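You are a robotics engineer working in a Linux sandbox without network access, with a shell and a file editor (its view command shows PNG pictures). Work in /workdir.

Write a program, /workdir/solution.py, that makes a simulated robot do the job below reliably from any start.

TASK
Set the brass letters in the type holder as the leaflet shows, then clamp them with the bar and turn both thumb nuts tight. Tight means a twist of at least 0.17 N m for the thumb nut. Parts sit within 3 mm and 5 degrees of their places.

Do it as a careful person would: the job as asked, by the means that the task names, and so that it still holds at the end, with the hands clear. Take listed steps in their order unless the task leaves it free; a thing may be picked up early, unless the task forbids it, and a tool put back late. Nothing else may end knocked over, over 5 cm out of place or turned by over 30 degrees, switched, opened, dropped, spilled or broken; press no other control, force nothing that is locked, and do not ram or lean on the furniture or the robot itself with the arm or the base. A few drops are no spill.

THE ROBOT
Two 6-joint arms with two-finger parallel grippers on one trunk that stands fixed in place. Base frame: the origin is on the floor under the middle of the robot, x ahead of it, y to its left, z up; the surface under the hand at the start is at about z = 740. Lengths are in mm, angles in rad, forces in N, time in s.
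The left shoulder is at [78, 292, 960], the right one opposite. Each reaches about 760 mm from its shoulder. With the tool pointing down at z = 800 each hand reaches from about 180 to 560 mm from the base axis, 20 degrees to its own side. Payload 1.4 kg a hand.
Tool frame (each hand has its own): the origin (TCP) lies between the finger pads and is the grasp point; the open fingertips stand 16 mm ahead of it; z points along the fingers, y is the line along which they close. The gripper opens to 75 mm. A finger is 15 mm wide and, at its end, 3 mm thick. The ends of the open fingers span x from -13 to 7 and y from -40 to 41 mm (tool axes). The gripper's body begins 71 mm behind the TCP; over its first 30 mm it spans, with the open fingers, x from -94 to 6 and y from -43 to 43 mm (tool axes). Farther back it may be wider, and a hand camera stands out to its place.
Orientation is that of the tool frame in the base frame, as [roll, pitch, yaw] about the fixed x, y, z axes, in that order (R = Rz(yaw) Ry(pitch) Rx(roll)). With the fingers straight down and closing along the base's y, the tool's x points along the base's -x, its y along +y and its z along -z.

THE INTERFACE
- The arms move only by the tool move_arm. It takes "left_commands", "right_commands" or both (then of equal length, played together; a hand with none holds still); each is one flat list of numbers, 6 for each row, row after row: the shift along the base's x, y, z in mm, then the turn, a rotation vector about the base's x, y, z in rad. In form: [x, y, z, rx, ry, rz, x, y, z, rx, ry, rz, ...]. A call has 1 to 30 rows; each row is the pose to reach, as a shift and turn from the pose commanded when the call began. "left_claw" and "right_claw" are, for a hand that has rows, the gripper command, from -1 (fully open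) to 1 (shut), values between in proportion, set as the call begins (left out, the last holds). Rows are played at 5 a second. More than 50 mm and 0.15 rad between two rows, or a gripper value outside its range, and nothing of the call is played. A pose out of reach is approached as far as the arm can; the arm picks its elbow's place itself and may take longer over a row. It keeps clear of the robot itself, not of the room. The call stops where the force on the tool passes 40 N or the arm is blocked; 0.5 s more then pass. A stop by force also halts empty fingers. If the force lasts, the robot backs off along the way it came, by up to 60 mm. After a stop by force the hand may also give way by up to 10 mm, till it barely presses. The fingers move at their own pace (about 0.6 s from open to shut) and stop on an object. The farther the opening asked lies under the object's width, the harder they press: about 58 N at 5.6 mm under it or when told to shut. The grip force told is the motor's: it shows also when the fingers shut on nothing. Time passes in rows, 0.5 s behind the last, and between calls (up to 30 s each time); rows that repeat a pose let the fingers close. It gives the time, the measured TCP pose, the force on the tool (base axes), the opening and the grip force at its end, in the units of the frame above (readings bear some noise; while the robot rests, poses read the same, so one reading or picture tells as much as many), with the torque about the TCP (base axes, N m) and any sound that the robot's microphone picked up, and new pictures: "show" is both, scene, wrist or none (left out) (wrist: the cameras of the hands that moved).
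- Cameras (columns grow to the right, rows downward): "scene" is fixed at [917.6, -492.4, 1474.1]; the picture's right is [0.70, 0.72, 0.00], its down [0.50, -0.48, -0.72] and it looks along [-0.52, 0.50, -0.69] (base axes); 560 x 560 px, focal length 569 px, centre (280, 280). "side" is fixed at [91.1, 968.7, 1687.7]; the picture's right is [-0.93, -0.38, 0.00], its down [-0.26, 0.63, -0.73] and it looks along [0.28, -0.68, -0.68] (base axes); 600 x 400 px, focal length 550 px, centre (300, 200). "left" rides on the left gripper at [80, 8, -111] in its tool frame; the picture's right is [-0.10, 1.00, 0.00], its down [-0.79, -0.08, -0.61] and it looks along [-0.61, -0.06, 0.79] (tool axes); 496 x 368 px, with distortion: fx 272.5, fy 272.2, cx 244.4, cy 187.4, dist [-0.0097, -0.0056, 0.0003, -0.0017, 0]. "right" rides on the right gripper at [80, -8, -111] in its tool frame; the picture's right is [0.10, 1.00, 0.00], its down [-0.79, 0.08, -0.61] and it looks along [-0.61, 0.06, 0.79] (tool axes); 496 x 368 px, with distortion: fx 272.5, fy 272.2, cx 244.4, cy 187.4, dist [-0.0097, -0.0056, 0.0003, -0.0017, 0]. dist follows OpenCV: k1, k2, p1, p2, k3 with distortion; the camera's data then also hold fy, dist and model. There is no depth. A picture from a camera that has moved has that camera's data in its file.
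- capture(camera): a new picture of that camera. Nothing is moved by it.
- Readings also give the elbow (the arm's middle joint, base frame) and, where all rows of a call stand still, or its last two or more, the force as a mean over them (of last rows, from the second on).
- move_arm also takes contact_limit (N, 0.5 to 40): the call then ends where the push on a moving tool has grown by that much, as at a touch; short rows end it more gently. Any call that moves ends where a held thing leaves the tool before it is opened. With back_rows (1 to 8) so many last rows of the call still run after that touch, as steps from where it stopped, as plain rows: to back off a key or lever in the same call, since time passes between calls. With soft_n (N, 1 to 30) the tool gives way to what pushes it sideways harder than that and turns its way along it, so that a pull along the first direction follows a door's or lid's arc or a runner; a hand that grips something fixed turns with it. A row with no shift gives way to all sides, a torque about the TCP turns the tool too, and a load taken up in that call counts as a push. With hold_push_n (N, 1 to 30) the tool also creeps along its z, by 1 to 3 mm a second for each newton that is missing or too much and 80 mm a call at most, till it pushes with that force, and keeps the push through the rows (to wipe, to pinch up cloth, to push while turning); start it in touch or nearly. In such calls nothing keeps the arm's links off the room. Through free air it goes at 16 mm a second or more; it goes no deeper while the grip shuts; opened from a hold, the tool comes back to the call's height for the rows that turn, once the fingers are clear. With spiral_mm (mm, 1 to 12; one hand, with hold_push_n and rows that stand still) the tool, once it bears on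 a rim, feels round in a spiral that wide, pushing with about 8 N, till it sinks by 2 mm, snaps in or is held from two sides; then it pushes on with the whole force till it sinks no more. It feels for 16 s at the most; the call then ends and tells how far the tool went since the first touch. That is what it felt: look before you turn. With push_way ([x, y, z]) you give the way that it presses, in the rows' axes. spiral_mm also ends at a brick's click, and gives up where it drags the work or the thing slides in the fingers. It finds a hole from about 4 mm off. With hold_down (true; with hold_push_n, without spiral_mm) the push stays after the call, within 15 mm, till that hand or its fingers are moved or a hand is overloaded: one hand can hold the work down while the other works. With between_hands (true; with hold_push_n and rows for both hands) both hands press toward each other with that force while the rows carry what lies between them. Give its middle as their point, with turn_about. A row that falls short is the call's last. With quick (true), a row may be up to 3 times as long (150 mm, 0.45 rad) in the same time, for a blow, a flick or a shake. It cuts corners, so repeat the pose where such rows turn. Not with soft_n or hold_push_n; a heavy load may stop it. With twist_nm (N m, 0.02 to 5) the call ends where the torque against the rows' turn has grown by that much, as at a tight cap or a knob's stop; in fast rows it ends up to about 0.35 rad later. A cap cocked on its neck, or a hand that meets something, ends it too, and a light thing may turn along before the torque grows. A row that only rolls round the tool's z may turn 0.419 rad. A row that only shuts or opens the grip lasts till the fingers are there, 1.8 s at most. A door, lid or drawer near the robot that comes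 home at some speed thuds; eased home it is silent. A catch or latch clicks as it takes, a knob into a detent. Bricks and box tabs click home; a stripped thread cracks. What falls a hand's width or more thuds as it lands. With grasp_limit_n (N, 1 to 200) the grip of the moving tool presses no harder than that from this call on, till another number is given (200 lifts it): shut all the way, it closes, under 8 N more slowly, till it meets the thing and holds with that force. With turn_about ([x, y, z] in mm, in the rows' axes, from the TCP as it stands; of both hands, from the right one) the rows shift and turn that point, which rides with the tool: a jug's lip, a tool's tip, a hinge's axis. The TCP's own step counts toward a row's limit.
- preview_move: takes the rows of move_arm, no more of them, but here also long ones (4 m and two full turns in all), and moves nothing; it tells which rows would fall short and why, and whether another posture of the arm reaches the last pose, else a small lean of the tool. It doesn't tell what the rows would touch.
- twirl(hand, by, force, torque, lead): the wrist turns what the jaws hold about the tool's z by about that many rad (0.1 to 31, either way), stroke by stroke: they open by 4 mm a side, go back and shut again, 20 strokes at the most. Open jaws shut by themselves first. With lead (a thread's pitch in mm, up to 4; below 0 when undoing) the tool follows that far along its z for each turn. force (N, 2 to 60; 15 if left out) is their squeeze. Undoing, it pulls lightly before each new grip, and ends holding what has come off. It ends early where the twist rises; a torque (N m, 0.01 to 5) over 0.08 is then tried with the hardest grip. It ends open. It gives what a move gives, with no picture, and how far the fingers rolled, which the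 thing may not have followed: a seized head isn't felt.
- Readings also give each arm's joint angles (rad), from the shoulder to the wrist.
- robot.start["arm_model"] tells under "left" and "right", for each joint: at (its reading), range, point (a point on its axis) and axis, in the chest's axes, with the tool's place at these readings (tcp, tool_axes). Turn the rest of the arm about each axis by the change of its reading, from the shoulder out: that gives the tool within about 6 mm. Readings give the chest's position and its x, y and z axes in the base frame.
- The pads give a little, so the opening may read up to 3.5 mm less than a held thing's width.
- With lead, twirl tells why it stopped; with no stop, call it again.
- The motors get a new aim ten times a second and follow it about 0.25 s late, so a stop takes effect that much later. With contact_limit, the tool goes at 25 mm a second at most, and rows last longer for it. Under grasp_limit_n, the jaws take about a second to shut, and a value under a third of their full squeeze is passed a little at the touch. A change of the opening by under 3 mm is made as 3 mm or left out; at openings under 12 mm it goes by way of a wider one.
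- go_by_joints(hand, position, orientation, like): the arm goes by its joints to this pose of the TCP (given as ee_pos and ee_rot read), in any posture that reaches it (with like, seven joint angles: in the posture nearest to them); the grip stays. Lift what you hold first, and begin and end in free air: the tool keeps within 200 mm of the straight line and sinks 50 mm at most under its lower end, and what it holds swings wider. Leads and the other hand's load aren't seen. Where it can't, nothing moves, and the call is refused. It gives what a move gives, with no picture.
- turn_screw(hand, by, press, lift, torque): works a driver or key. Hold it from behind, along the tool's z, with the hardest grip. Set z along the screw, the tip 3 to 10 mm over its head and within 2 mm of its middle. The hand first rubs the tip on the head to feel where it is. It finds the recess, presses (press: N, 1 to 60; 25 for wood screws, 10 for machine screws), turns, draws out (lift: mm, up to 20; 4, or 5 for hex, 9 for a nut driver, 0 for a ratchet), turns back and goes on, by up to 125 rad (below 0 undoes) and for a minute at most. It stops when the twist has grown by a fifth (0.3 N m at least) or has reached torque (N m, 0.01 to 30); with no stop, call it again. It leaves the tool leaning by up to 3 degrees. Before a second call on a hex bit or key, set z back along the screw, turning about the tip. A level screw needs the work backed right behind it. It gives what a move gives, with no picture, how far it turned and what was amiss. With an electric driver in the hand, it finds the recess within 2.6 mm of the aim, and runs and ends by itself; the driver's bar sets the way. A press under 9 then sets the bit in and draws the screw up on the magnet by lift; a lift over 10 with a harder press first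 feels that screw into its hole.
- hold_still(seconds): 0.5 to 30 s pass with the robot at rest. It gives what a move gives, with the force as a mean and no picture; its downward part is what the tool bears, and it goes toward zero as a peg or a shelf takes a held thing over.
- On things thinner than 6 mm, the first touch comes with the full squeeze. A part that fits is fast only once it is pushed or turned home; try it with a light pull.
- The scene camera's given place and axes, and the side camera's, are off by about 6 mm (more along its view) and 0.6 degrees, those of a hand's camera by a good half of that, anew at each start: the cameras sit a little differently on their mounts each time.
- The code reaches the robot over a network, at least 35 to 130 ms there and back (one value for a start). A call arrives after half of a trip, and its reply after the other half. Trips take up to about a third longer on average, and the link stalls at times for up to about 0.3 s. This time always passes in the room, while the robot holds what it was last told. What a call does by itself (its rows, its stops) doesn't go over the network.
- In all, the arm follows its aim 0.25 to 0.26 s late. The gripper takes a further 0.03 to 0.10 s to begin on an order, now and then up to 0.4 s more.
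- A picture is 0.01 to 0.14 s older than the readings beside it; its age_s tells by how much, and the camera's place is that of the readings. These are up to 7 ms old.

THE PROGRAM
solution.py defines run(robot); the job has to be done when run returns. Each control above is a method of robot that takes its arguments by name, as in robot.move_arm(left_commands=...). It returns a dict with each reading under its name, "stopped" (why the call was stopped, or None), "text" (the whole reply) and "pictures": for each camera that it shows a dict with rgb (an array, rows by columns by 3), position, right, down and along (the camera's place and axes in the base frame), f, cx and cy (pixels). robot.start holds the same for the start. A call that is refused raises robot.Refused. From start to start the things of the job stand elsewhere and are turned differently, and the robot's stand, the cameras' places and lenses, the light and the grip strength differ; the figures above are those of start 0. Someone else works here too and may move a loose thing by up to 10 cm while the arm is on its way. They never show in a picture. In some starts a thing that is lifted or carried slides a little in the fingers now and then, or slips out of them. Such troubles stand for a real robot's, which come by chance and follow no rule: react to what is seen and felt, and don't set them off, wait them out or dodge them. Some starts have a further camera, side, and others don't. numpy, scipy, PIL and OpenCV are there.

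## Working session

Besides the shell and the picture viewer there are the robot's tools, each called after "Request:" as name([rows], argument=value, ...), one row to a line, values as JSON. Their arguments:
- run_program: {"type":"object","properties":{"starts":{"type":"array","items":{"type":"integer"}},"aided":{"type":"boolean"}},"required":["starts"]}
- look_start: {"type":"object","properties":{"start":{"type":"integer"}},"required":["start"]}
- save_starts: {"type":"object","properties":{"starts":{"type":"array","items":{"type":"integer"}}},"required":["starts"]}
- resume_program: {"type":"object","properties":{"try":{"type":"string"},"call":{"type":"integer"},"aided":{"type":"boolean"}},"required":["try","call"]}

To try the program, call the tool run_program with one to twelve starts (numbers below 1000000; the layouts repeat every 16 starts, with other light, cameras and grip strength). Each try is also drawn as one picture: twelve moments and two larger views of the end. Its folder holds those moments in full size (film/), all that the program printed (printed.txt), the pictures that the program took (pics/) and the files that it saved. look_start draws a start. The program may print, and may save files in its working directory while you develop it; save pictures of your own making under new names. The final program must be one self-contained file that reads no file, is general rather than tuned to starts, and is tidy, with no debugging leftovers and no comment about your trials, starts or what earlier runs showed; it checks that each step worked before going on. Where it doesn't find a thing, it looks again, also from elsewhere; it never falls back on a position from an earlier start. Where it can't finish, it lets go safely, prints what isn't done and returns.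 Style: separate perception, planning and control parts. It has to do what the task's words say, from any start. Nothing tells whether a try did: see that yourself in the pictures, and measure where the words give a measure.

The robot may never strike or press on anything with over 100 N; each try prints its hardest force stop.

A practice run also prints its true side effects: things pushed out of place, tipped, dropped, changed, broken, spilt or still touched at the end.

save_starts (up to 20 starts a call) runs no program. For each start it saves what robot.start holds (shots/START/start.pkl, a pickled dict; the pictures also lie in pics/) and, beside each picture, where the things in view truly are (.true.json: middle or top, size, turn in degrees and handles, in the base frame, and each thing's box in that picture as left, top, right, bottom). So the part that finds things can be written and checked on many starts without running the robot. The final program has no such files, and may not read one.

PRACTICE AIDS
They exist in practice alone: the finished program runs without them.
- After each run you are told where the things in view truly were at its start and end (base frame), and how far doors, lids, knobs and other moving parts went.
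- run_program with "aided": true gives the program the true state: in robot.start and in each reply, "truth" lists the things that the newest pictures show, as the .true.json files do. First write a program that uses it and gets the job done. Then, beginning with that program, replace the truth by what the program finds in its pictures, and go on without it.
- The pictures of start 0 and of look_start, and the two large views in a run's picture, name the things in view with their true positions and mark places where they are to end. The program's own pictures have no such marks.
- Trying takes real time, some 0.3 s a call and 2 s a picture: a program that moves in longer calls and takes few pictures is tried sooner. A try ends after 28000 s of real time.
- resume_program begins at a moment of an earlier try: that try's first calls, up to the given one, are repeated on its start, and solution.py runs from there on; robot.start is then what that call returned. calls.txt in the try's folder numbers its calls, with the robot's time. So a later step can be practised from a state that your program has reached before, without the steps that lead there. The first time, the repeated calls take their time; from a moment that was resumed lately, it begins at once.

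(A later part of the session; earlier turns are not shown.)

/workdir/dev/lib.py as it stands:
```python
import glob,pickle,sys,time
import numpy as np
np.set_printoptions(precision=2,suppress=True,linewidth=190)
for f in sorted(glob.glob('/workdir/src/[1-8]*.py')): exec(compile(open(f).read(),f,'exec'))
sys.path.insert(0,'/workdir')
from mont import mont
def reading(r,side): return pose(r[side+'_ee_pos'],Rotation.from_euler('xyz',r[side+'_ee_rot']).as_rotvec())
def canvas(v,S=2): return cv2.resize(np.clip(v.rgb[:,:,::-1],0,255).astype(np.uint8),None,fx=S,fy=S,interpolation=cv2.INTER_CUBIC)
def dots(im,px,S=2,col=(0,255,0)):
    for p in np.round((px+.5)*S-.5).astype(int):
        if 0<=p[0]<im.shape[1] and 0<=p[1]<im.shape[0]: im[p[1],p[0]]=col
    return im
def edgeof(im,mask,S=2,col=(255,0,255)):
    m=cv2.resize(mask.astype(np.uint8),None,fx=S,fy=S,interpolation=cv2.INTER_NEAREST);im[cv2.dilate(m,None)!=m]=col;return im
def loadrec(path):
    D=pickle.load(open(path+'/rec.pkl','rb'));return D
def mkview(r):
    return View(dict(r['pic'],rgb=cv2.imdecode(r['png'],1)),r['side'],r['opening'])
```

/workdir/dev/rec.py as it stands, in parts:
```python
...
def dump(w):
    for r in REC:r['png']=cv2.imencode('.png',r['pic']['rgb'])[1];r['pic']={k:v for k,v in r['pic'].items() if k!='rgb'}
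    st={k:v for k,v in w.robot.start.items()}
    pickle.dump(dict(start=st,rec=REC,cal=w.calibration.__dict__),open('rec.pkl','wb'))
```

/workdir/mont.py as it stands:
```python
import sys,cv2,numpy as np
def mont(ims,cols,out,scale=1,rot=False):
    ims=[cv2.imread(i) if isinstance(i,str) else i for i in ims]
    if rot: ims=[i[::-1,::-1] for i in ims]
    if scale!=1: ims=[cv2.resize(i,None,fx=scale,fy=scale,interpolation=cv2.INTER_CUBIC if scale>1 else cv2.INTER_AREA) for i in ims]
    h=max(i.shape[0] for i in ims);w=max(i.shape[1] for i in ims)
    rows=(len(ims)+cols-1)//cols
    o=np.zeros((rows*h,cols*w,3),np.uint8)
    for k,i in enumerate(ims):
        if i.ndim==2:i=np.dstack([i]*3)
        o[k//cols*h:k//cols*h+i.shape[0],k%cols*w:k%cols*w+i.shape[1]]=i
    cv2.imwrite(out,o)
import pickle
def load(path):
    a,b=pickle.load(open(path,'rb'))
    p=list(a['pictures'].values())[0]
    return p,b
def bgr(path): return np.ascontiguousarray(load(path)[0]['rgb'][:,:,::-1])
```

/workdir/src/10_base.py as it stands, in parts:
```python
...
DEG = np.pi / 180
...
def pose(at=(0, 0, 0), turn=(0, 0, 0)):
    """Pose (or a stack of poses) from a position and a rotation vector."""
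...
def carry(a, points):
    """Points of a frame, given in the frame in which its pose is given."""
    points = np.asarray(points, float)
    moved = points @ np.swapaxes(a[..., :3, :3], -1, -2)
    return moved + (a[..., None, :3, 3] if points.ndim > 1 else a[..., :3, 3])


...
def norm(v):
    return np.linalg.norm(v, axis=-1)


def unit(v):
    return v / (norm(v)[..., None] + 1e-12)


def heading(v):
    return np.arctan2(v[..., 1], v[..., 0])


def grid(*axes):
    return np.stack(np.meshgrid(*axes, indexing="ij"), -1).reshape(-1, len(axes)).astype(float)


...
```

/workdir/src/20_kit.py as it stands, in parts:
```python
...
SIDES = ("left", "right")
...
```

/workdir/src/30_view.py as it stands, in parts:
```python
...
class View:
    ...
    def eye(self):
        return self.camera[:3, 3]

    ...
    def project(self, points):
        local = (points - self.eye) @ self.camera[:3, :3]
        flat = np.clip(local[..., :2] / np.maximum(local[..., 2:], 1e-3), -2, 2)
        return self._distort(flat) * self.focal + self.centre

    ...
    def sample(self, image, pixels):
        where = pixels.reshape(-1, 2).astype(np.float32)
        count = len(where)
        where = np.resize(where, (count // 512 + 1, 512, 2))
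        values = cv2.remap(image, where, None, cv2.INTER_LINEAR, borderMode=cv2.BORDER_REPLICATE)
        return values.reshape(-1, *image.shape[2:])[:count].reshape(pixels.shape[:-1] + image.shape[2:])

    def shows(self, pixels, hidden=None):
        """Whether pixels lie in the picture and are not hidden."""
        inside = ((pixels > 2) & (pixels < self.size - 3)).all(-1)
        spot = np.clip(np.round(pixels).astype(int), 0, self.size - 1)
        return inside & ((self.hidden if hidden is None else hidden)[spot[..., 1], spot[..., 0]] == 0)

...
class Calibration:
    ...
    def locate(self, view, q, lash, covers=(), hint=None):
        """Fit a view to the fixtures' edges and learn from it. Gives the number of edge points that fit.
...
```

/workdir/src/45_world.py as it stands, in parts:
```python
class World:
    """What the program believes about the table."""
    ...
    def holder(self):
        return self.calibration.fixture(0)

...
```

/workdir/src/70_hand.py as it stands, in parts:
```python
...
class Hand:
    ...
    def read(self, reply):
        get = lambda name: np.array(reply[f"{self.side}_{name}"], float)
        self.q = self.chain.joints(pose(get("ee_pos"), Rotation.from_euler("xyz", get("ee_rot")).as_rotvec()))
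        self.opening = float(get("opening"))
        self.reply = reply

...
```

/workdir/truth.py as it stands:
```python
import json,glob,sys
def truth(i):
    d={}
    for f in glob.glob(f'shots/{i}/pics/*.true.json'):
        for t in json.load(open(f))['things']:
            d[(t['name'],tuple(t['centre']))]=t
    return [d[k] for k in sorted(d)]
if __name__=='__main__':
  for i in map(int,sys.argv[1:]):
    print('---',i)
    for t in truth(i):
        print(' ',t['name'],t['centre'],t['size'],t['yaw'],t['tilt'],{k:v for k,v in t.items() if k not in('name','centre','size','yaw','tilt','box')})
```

View /workdir/pics/m.png

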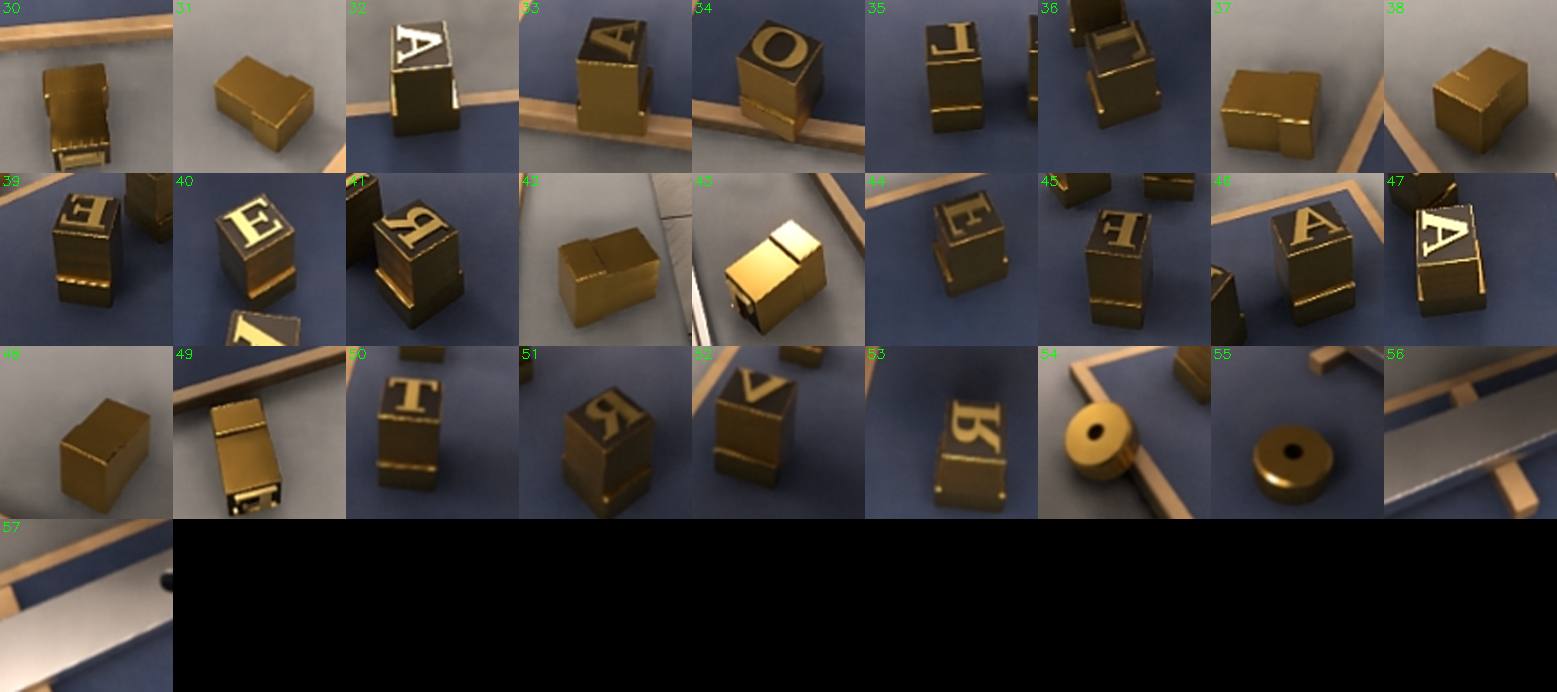

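```bash
cd /workdir && cat >> dev/lib.py <<'E'
from truth import truth
GOOD=['runs/015_start0','runs/015_start15','runs/015_start5','runs/015_start2','runs/015_start11','runs/014_start13']
def dataset(path):
    """views with their located cameras, truth (my frame), world"""
    D=loadrec(path);w=World(D['start']);w.calibration.__dict__.update({k:v for k,v in D['cal'].items() if k!='chains'});cal=w.calibration
    V=[]
    # relocate with the final calibration
    saved=cal.records;x=cal.x.copy();cov=cal.cov.copy();cal.solve=lambda:None
    for r in D['rec']:
        cal.records={s:[0]*20 for s in SIDES}
        v=mkview(r);v.support=cal.locate(v,r['q'],r['lash']);v.tag=r['tag'];v.raw=cv2.imdecode(r['png'],1);V.append(v)
    T=truth(int(path.split('start')[1])%16);H=[t for t in T if 'holder' in t['name']][0]
    M=w.holder@pose((-H['centre'][0],-H['centre'][1],-740));out=[]
    for t in T:
        if 'letter' in t['name']:
            out.append(dict(letter=t['name'].split()[1].upper(),centre=carry(M,t['centre']),tilt=t['tilt'],yaw=(t['yaw']+90)*DEG+heading(M[:3,0]),foot=t['foot_top_z'][0]))
    return w,V,out
E
cat > g1.py <<'E'
exec(open('dev/lib.py').read())
# rectified glyph patches
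R=0.2;N=140
u=(np.arange(N)-(N-1)/2)*R
G=grid(-u,-u,[31.])  # rows: +x (up) first; columns: +y on the left
P={}
for path in GOOD:
    w,V,T=dataset(path)
    for t in T:
        if t['tilt']:continue
        B=pose((*t['centre'][:2],t['foot']),t['yaw']*Z);pts=carry(B,G)
        for v in V:
            d=v.eye-pts.mean(0);px=v.project(pts)
            if norm(d)<270 and unit(d)[2]>0.65 and v.shows(px).all() and v.support>20:
                P.setdefault(t['letter'],[]).append((v.sample(v.rgb,px).reshape(N,N,3),norm(d)/unit(d)[2]**.5,v.side))
pickle.dump(P,open('g1.pkl','wb'))
ims=[]
for k,L in P.items():
    L.sort(key=lambda e:e[1]);print(k,len(L))
    ims+=[np.clip(e[0][:,:,::-1],0,255).astype(np.uint8) for e in L[:10]]+[np.clip(np.mean([e[0] for e in L],0)[:,:,::-1]*1.3,0,255).astype(np.uint8)]
mont(ims,11,'pics/m.png')
E
time python g1.py
```

```text
A 29
E 44
L 40
O 10
R 43
T 8
V 9
I 3
real	0m20.085s
user	0m19.249s
sys	0m0.382s
```

View /workdir/pics/m.png

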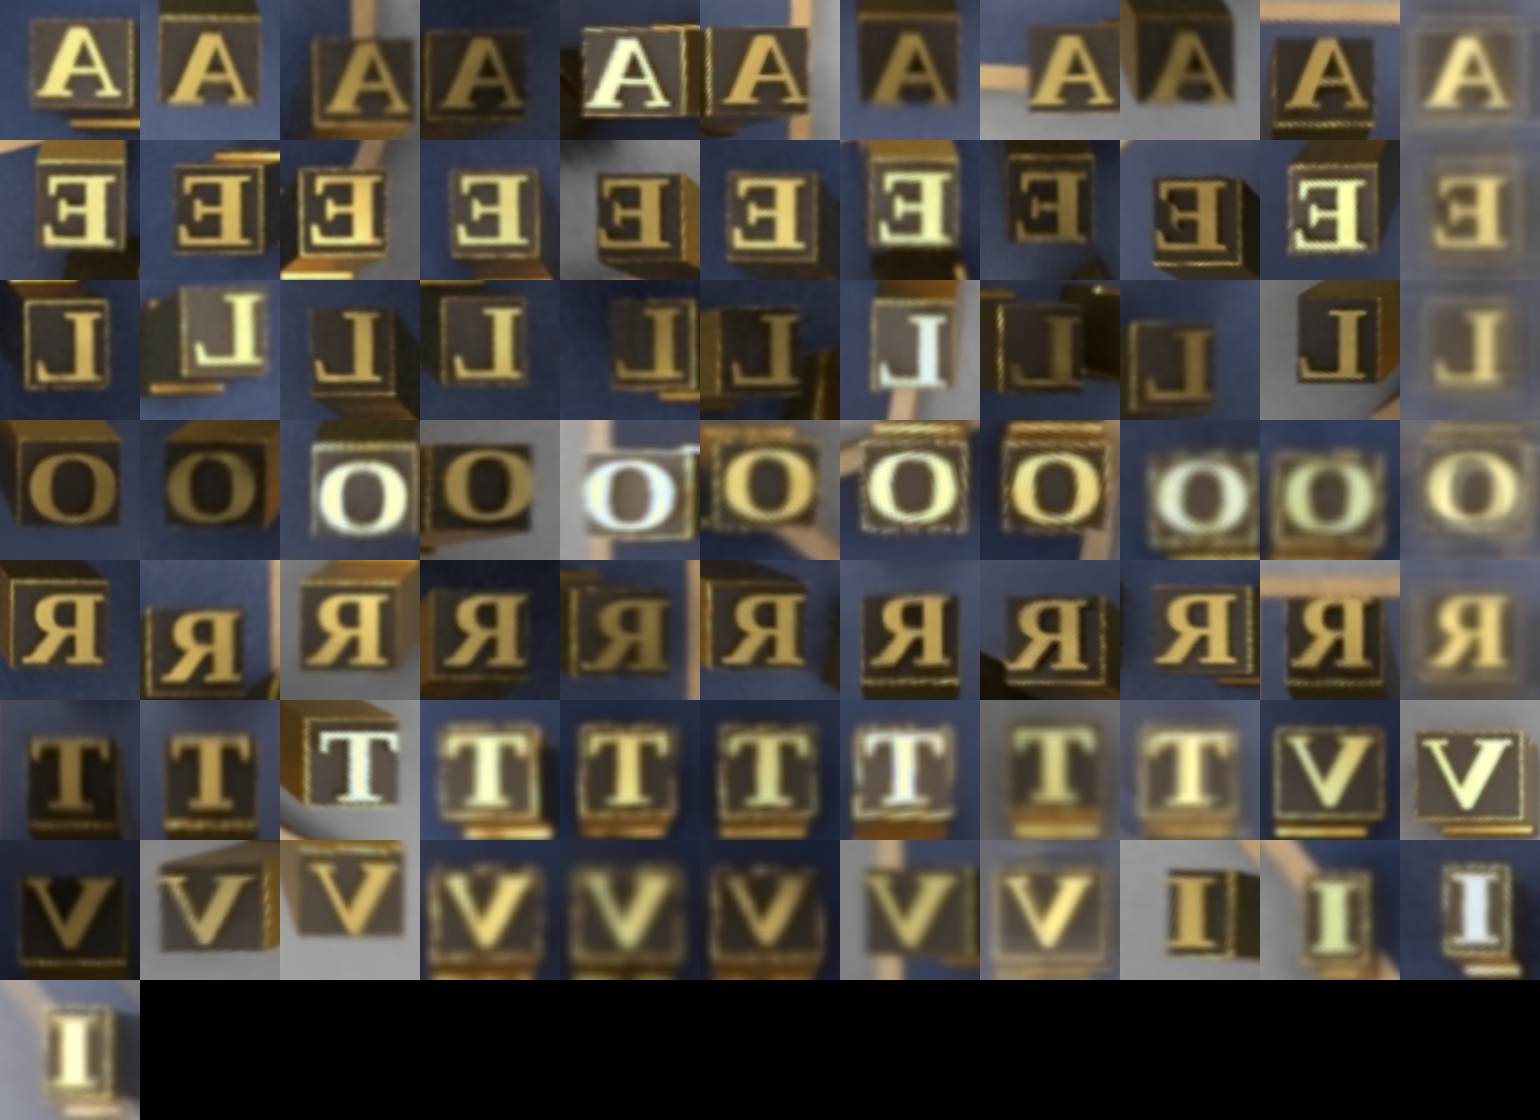

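```bash
cd /workdir && cat > g2.py <<'E'
exec(open('dev/lib.py').read())
P=pickle.load(open('g1.pkl','rb'));N=140;R=0.2
W=dict(O=21,R=20,A=21,V=22,E=18,L=17,T=19,I=13,F=17,P=19)
def lum(e): return np.sqrt(np.maximum(e[...,0]+e[...,1]-0.8*e[...,2],0)).astype(np.float32)
def average(k,L,first=None):
    u=(np.arange(N)-(N-1)/2)*R
    mask=((abs(u)[:,None]<8.4)&(abs(u)[None]<W[k]/2-0.5))
    I=[lum(e[0]) for e in L];T=first
    if T is None:
        # centre first image on bright bbox
        T=I[0];c={'A':(14,-6),'E':(14,1),'L':(-4,-4),'O':(5,0),'R':(0,0),'T':(0,3),'V':(0,2),'I':(-3,3)}[k]
        T=cv2.warpAffine(T,np.float32([[1,0,c[0]],[0,1,c[1]]]),(N,N),flags=cv2.INTER_LINEAR|cv2.WARP_INVERSE_MAP)
    r0,r1=np.flatnonzero(mask.any(1))[[0,-1]];c0,c1=np.flatnonzero(mask.any(0))[[0,-1]]
    for it in range(4):
        acc=0;wt=0;A=[]
        for im,e in zip(I,L):
            t=np.ascontiguousarray(T[r0:r1+1,c0:c1+1]);s=cv2.matchTemplate(im,t,cv2.TM_CCOEFF_NORMED);y,x=np.unravel_index(s.argmax(),s.shape)
            M=np.float32([[1,0,x],[0,1,y]])
            try:cc,M=cv2.findTransformECC(t,im,M,cv2.MOTION_EUCLIDEAN,(3,40,1e-5),None,1)
            except cv2.error:continue
            if cc<0.8:continue
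            M[:,2]-=M[:,:2]@[c0,r0];A.append(np.arctan2(M[1,0],M[0,0]))
            a=cv2.warpAffine(im**2,M,(N,N),flags=cv2.INTER_CUBIC|cv2.WARP_INVERSE_MAP,borderMode=cv2.BORDER_REPLICATE)
            lo,hi=np.percentile(a[mask],[15,92]);w=(200/e[1])**5*(0.3 if hi>330 else 1)
            acc=acc+w*np.clip((a-lo)/(hi-lo),-.2,1.3);wt+=w
        T2=acc/wt
        b=(T2>0.5)&mask;n,lab,st,_=cv2.connectedComponentsWithStats(b.astype(np.uint8));j=1+st[1:,4].argmax();x,y,w,h=st[j,:4]
        c=np.array([x+(w-1)/2,y+(h-1)/2]);M=cv2.getRotationMatrix2D(tuple(c),-np.median(A)/DEG if it<3 else 0,1);M[:,2]+=c-(N-1)/2
        T2=cv2.warpAffine(T2.astype(np.float32),M,(N,N),flags=cv2.INTER_CUBIC|cv2.WARP_INVERSE_MAP)
        T=np.sqrt(np.maximum(T2,0)*0.8+0.2)
    print(k,len(A),'w',w*R,'h',h*R,np.median(A)/DEG)
    return T2
if __name__=='__main__':
    A={k:average(k,sorted(L,key=lambda e:e[1])) for k,L in P.items()}
    pickle.dump(A,open('g2.pkl','wb'))
    mont([np.clip(a*220,0,255).astype(np.uint8) for a in A.values()],4,'pics/m.png',2.5)
E
python g2.py
```

```text
A 29 w 15.8 h 14.200000000000001 1.2995378
E 43 w 14.200000000000001 h 14.200000000000001 -3.4113991
L 37 w 12.8 h 14.4 2.7687652
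O 10 w 17.6 h 14.0 0.57833785
R 41 w 16.0 h 14.0 -3.7152636
T 8 w 15.8 h 14.600000000000001 2.7794824
V 9 w 16.6 h 14.200000000000001 -2.397344
I 3 w 8.200000000000001 h 14.0 -0.81228274
```

View /workdir/pics/m.png

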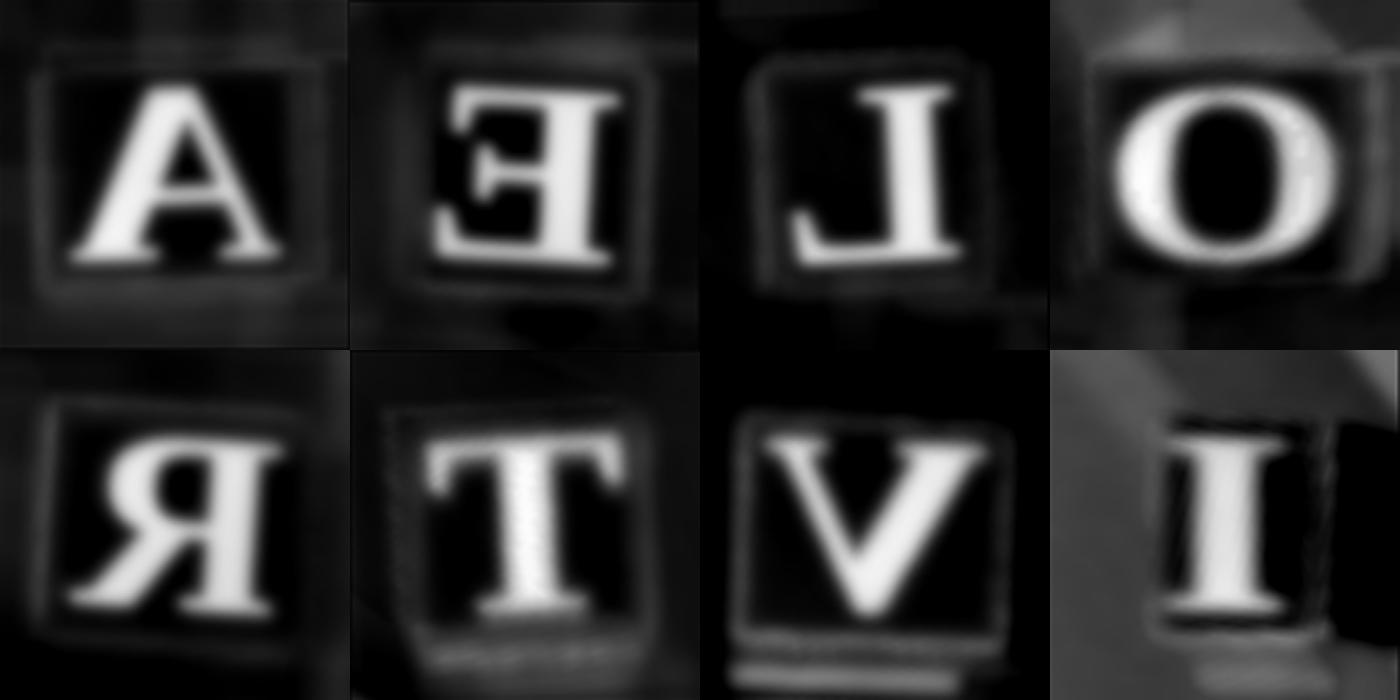

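```bash
cd /workdir && sed -i 's/-np.median(A)\/DEG if it<3 else 0/np.median(A)\/DEG/' g2.py && python g2.py && cat > g3.py <<'E'
exec(open('g2.py').read().split("if __name__")[0])
A=pickle.load(open('g2.pkl','rb'))
# find F,P by NCC against synthetic versions
F=A['E'].copy();F[86:,:74]=0;F[100:105,66:74]=1
Pp=A['R'].copy();Pp[76:,:74]=0;Pp[100:105,66:74]=1
u=(np.arange(N)-(N-1)/2)*R;G=grid(-u,-u,[31.])
found={'F':[],'P':[]}
for path in GOOD[:5]:
    w,V,T=dataset(path);tags=sorted({v.tag for v in V if v.tag.startswith('blob')})
    for tag in tags:
        p=np.array([*map(float,tag.split()[1:])])
        if p[1]<w.holder[1,3] or min(norm(t['centre'][:2]-p) for t in T)<22:continue
        for v in V:
            d=v.eye-[*p,779]
            if norm(d)>280 or unit(d)[2]<.65 or not v.shows(v.project(np.array([*p,779.]))):continue
            best=(0,)
            uu=(np.arange(130)-64.5)*.4;GG=grid(-uu,-uu,[31.])
            for yaw in np.arange(0,360,5)*DEG:
                B=pose((*p,748),yaw*Z);im=lum(v.sample(v.rgb,v.project(carry(B,GG))).reshape(130,130,3))
                for k,t in (('F',F),('P',Pp)):
                    s=cv2.matchTemplate(im,cv2.resize(t[28:112,28:112].astype(np.float32),None,fx=.5,fy=.5,interpolation=cv2.INTER_AREA),cv2.TM_CCOEFF_NORMED);y,x=np.unravel_index(s.argmax(),s.shape)
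                    if s.max()>best[0]:best=(s.max(),k,B@pose((-(y+20.5-64.5)*.4,-(x+20.5-64.5)*.4,0)))
            if best[0]>.7:
                px=v.project(carry(best[2],G))
                if v.shows(px).all():found[best[1]].append((v.sample(v.rgb,px).reshape(N,N,3),norm(d)/unit(d)[2]**.5,v.side))
for k,t in (('F',F),('P',Pp)):
    A[k]=average(k,sorted(found[k],key=lambda e:e[1]),np.sqrt(np.maximum(t,0)*.8+.2).astype(np.float32))
pickle.dump(A,open('g3.pkl','wb'))
ims=[]
for k,a in A.items():
    im=cv2.resize(np.clip(a*220,0,255).astype(np.uint8)[20:120,10:130],None,fx=4,fy=4,interpolation=cv2.INTER_CUBIC);im=np.dstack([im]*3)
    for m in range(-12,13,2):
        im[:,min(479,240+m*20),2]=200 if m==0 else 110
        if abs(m)<10: im[200+m*20,:,2]=200 if m==0 else 110
    ims.append(im)
mont(ims,3,'pics/m.png')
E
python g3.py
```

```text
A 29 w 16.0 h 14.0 0.03862608
E 42 w 13.8 h 13.8 -0.037880342
L 37 w 12.8 h 14.0 -0.026249982
O 10 w 17.6 h 14.0 0.14517513
R 41 w 15.200000000000001 h 13.8 -0.016580679
T 8 w 15.8 h 14.4 -0.008825682
V 9 w 16.6 h 14.0 0.0015143028
I 3 w 8.4 h 14.0 -0.12596947
F 23 w 12.0 h 14.0 0.0668582
P 8 w 14.200000000000001 h 14.0 0.049504094
```

View /workdir/pics/m.png

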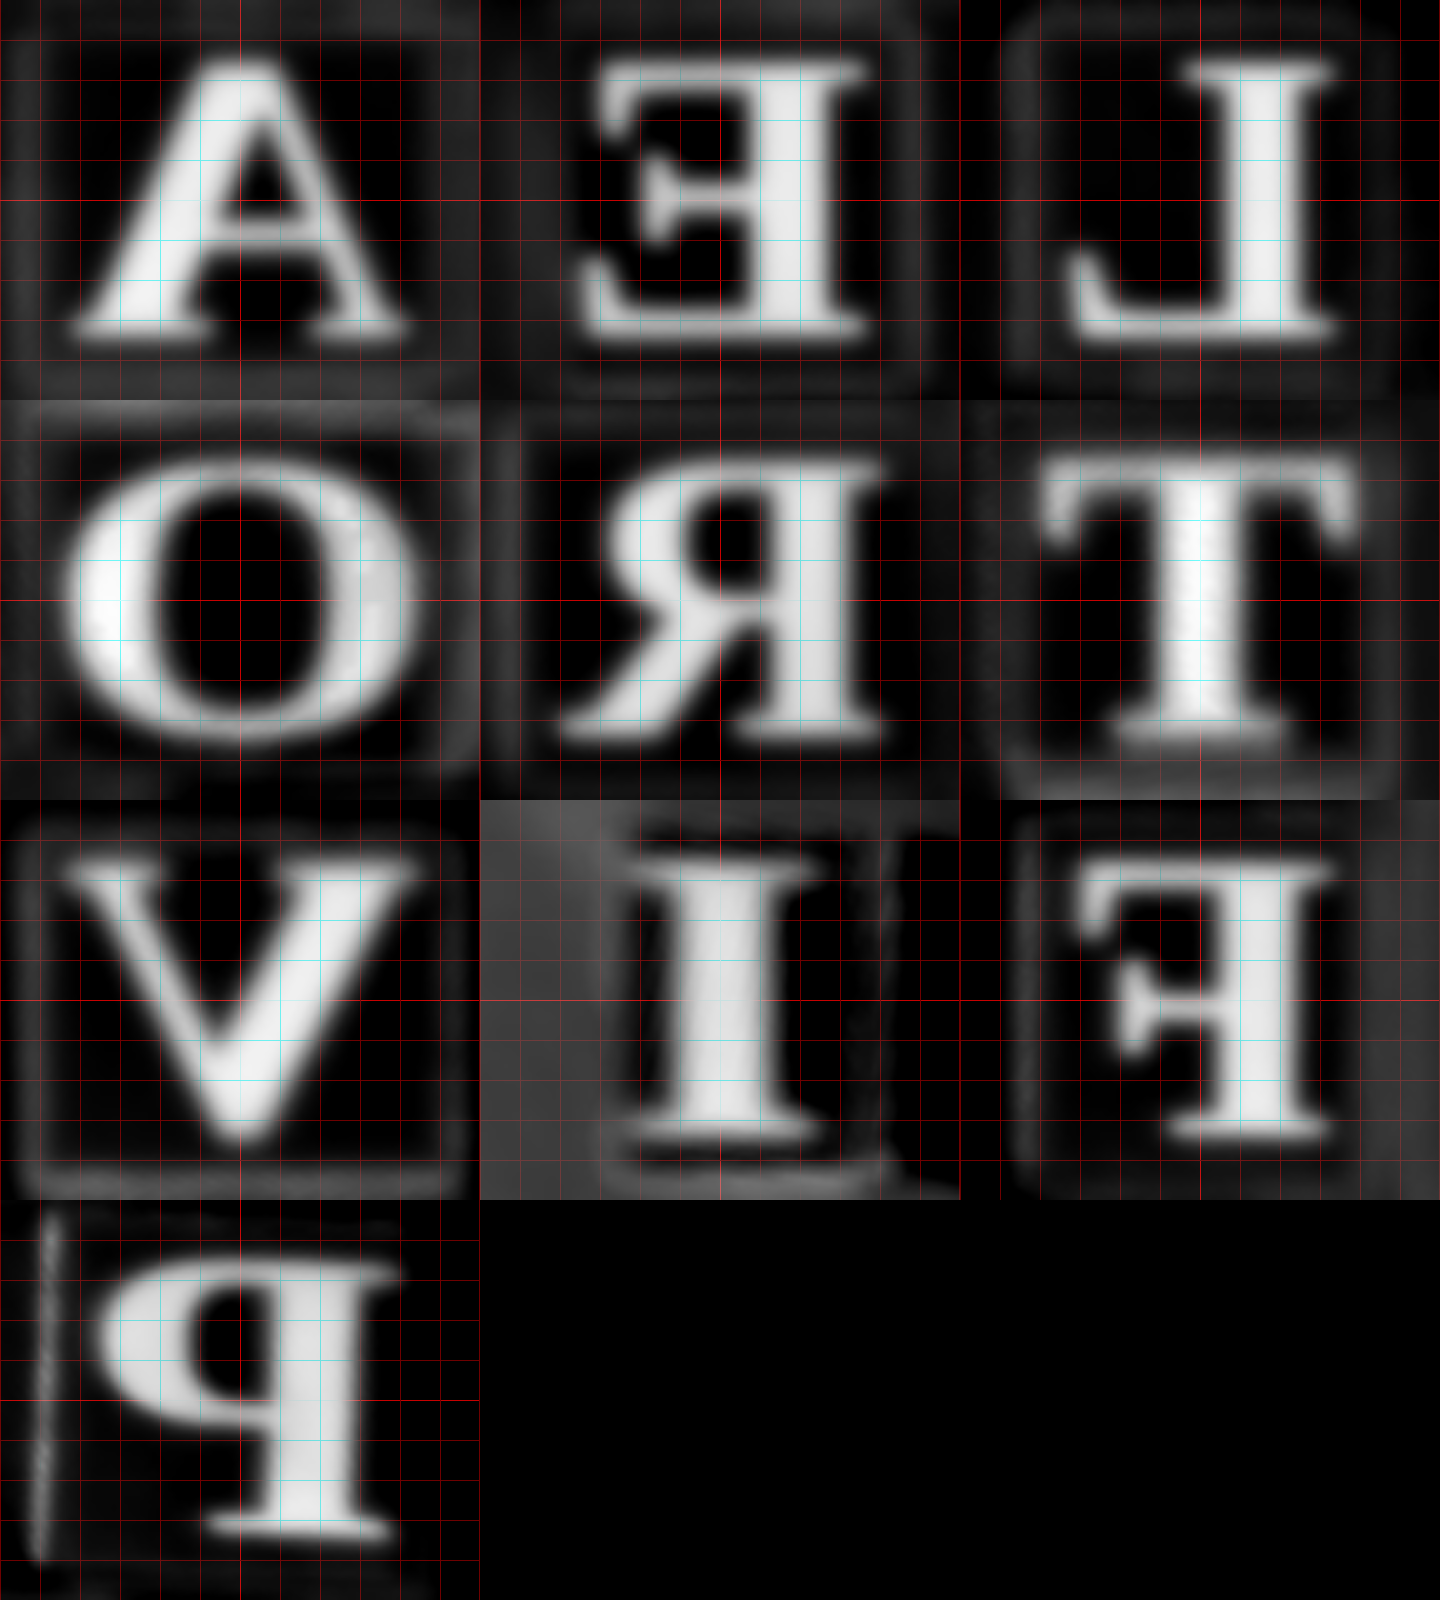

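```bash
cd /workdir && cat > g4.py <<'E'
exec(open('dev/lib.py').read())
from scipy.optimize import least_squares
from scipy.ndimage import gaussian_filter
A=pickle.load(open('g3.pkl','rb'));N=140;R=.2
W=dict(O=21,R=20,A=21,V=22,E=18,L=17,T=19,I=13,F=17,P=19)
# bars: u0,u1,v0,v1,slant ; bowls: u,v,ru,rv,iu,iv,cut
G=dict(
 E=([(1.6,5.4,-7,7,0),(-5.8,7.3,5.6,7,0),(-6.5,7.3,-7,-5.5,0),(-3,1.6,-.6,.9,0),(-3.9,-2.4,-2.3,2.3,0),(-6.1,-4.5,3,7,0),(-6.6,-4.7,-7,-2.8,-.5)],[]),
 F=([(1.1,4.8,-7,7,0),(-6,6.7,5.6,7,0),(-1.6,6.6,-7,-5.7,0),(-3,1.6,-1.1,.4,0),(-4.1,-2.6,-2.8,2,0),(-6.2,-4.5,3,7,0)],[]),
 L=([(1.3,4.9,-7,7,0),(-.8,6.7,5.7,7,0),(-6,6.7,-7,-5.5,0),(-6,-4.2,-7,-2.6,-.7)],[]),
 T=([(-2,2,-7,7,0),(-7.7,7.7,5.5,7,0),(-4.3,4.3,-7,-5.7,0),(-7.8,-6.1,2.7,7,0),(6.1,7.8,2.7,7,0)],[]),
 I=([(-2.3,2.3,-7,7,0),(-4.7,4.7,5.7,7,0),(-4.7,4.7,-7,-5.7,0)],[]),
 A=([(-7.7,-3.6,-7,7,6),(5.7,7.6,-7,7,-6),(-8.4,-1.4,-7,-5.7,0),(3.4,8.4,-7,-5.7,0),(-2.5,4.5,-2.5,-1,0)],[]),
 V=([(-1,.8,-7,7,-6.8),(-3,1,-7,7,7),(-8.8,-3.8,5.7,7,0),(1.9,8.9,5.7,7,0)],[]),
 R=([(2.7,6.4,-7,7,0),(0,8.2,5.7,7,0),(.7,8.2,-7,-5.7,0),(-7.2,-3,-7,-.8,4.8),(-8.1,-4,-7,-5.7,0),(0,3,-1.2,.2,0)],[(.5,2.9,6.2,4.1,2.3,2.8)]),
 P=([(1.4,5.6,-7,7,0),(0,7.7,5.7,7,0),(-1.6,7.7,-7,-5.7,0),(0,3,-1.4,0,0)],[(-.3,2.8,6.9,4.2,2.3,2.8)]),
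 O=([],[(0,0,8.8,7,4.5,5.6)]))
u=(np.arange(N)-(N-1)/2)*R;U0,V0=np.meshgrid(u,-u)
def render(k,bars,bowls,U,V):
    s=lambda d:np.clip(d/R+.5,0,1);out=0*U
    for a,b,v0,v1,sl in bars:
        uu=U-sl*(V-v0)/(v1-v0);out=np.maximum(out,np.minimum(np.minimum(s(uu-a),s(b-uu)),np.minimum(s(V-v0),s(v1-V))))
    for cu,cv,ru,rv,iu,iv in bowls:
        r=np.minimum(s((1-np.hypot((U-cu)/ru,(V-cv)/rv))*5),s((np.hypot((U-cu)/iu,(V-cv)/iv)-1)*3))
        out=np.maximum(out,r*(1 if k=='O' else s(cu+.3-U)))
    return out
ims=[]
for k,(bars,bowls) in G.items():
    x0=np.r_[np.ravel(bars),np.ravel(bowls)];free=(abs(x0)!=7)&(x0!=0);mask=(abs(V0)<8)&(abs(U0)<W[k]/2-1.2)
    def un(p):
        x=x0.copy();x[free]=p[5:];return x[:5*len(bars)].reshape(-1,5),x[5*len(bars):].reshape(-1,6)
    def f(p):
        c,s=np.cos(p[0]),np.sin(p[0]);im=gaussian_filter(render(k,*un(p),c*U0-s*V0,s*U0+c*V0+p[1]),p[2]/R)
        return np.r_[(im*p[3]+p[4]-A[k])[mask],(p[5:]-x0[free])*.7]
    r=least_squares(f,np.r_[0,0,.4,1,0,x0[free]],diff_step=None,x_scale=1.,jac=lambda p:np.array([(f(p+e*.02)-f(p-e*.02))/.04 for e in np.eye(len(p))*np.r_[.1,np.ones(len(p)-1)][:,None]]).T*np.r_[10,np.ones(len(p)-1)])
    b,o=un(r.x);im=render(k,b,o,U0,V0);cols=np.flatnonzero(im.max(0)>.5);mid=(u[cols[0]]+u[cols[-1]])/2
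    print(k,r.x[:5],'rms',np.sqrt(np.mean(r.fun**2)).round(3),'ink',(u[cols[-1]]-u[cols[0]]+R).round(1),'mid',mid.round(2))
    b[:,:2]-=mid
    if len(o):o[:,0]-=mid
    print('   ',[tuple(float(q) for q in np.round(e,1)) for e in b],[tuple(float(q) for q in np.round(e,1)) for e in o])
    ims.append(np.dstack([np.clip(A[k],0,1),np.clip(A[k],0,1),im])*255)
mont([i.astype(np.uint8) for i in ims],5,'pics/m.png',2)
E
python g4.py
```

```text
E [-0.   -0.01  0.64  1.06 -0.03] rms 0.039 ink 14.4 mid 0.0
    [(1.5, 5.4, -7.0, 7.0, 0.0), (-5.8, 7.1, 5.6, 7.0, 0.0), (-6.5, 7.1, -7.0, -5.6, 0.0), (-3.0, 1.6, -0.6, 0.8, 0.0), (-3.8, -2.5, -2.1, 2.2, 0.0), (-5.9, -4.5, 3.3, 7.0, 0.0), (-6.6, -4.8, -7.0, -3.0, -0.7)] []
F [0.   0.02 0.6  1.03 0.  ] rms 0.032 ink 12.4 mid 0.2
    [(0.7, 4.5, -7.0, 7.0, 0.0), (-6.2, 6.1, 5.6, 7.0, 0.0), (-1.6, 6.1, -7.0, -5.7, 0.0), (-3.2, 1.4, -1.1, 0.3, 0.0), (-4.3, -2.8, -2.7, 1.9, 0.0), (-6.2, -4.7, 3.3, 7.0, 0.0)] []
L [0.   0.02 0.63 1.06 0.01] rms 0.026 ink 13.2 mid -0.2
    [(1.5, 5.1, -7.0, 7.0, 0.0), (-0.5, 6.7, 5.8, 7.0, 0.0), (-6.0, 6.7, -7.0, -5.6, 0.0), (-5.6, -4.0, -7.0, -2.9, -0.9)] []
T [ 0.   -0.01  0.82  1.14  0.02] rms 0.034 ink 15.6 mid 0.0
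    [(-2.0, 1.9, -7.0, 7.0, 0.0), (-7.7, 7.7, 5.7, 7.0, 0.0), (-4.4, 4.4, -7.0, -5.8, 0.0), (-7.9, -6.2, 2.9, 7.0, 0.0), (6.1, 7.7, 3.0, 7.0, 0.0)] []
I [-0.    0.01  0.72  1.02 -0.01] rms 0.069 ink 10.2 mid -0.5
    [(-1.7, 2.9, -7.0, 7.0, 0.0), (-5.0, 4.9, 5.9, 7.0, 0.0), (-4.6, 5.1, -7.0, -5.7, 0.0)] []
A [-0.    0.01  0.66  1.06  0.02] rms 0.029 ink 16.8 mid 0.0
    [(-7.8, -3.7, -7.0, 7.0, 6.0), (6.1, 7.7, -7.0, 7.0, -6.0), (-8.5, -1.5, -7.0, -5.8, 0.0), (3.6, 8.3, -7.0, -5.9, 0.0), (-2.5, 4.5, -2.4, -1.1, 0.0)] []
V [-0.   -0.11  0.75  1.07  0.01] rms 0.061 ink 17.6 mid 0.0
    [(-0.9, 1.2, -7.0, 7.0, -7.3), (-3.1, 1.3, -7.0, 7.0, 7.0), (-8.9, -3.9, 5.8, 7.0, 0.0), (1.9, 8.8, 5.8, 7.0, 0.0)] []
R [ 0.   -0.1   0.65  1.03 -0.01] rms 0.028 ink 16.0 mid 0.0
    [(2.6, 6.4, -7.0, 7.0, 0.0), (0.0, 8.0, 5.6, 7.0, 0.0), (0.9, 8.0, -7.0, -5.9, 0.0), (-7.3, -3.2, -7.0, -0.7, 4.7), (-8.0, -4.0, -7.0, -5.8, 0.0), (0.0, 3.0, -1.2, 0.2, 0.0)] [(0.3, 2.8, 5.9, 4.2, 2.0, 2.6)]
P [ 0.03 -0.11  0.54  0.99  0.  ] rms 0.046 ink 15.0 mid 0.1
    [(1.3, 5.6, -7.0, 7.0, 0.0), (-0.1, 7.0, 5.8, 7.0, 0.0), (-1.3, 7.4, -7.0, -5.7, 0.0), (-0.1, 2.9, -1.4, 0.0, 0.0)] [(-0.6, 2.7, 6.9, 4.2, 2.3, 3.0)]
O [-0.   -0.03  0.71  1.05  0.02] rms 0.06 ink 18.0 mid 0.0
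    [] [(0.0, 0.0, 9.0, 7.0, 4.6, 5.9)]
```

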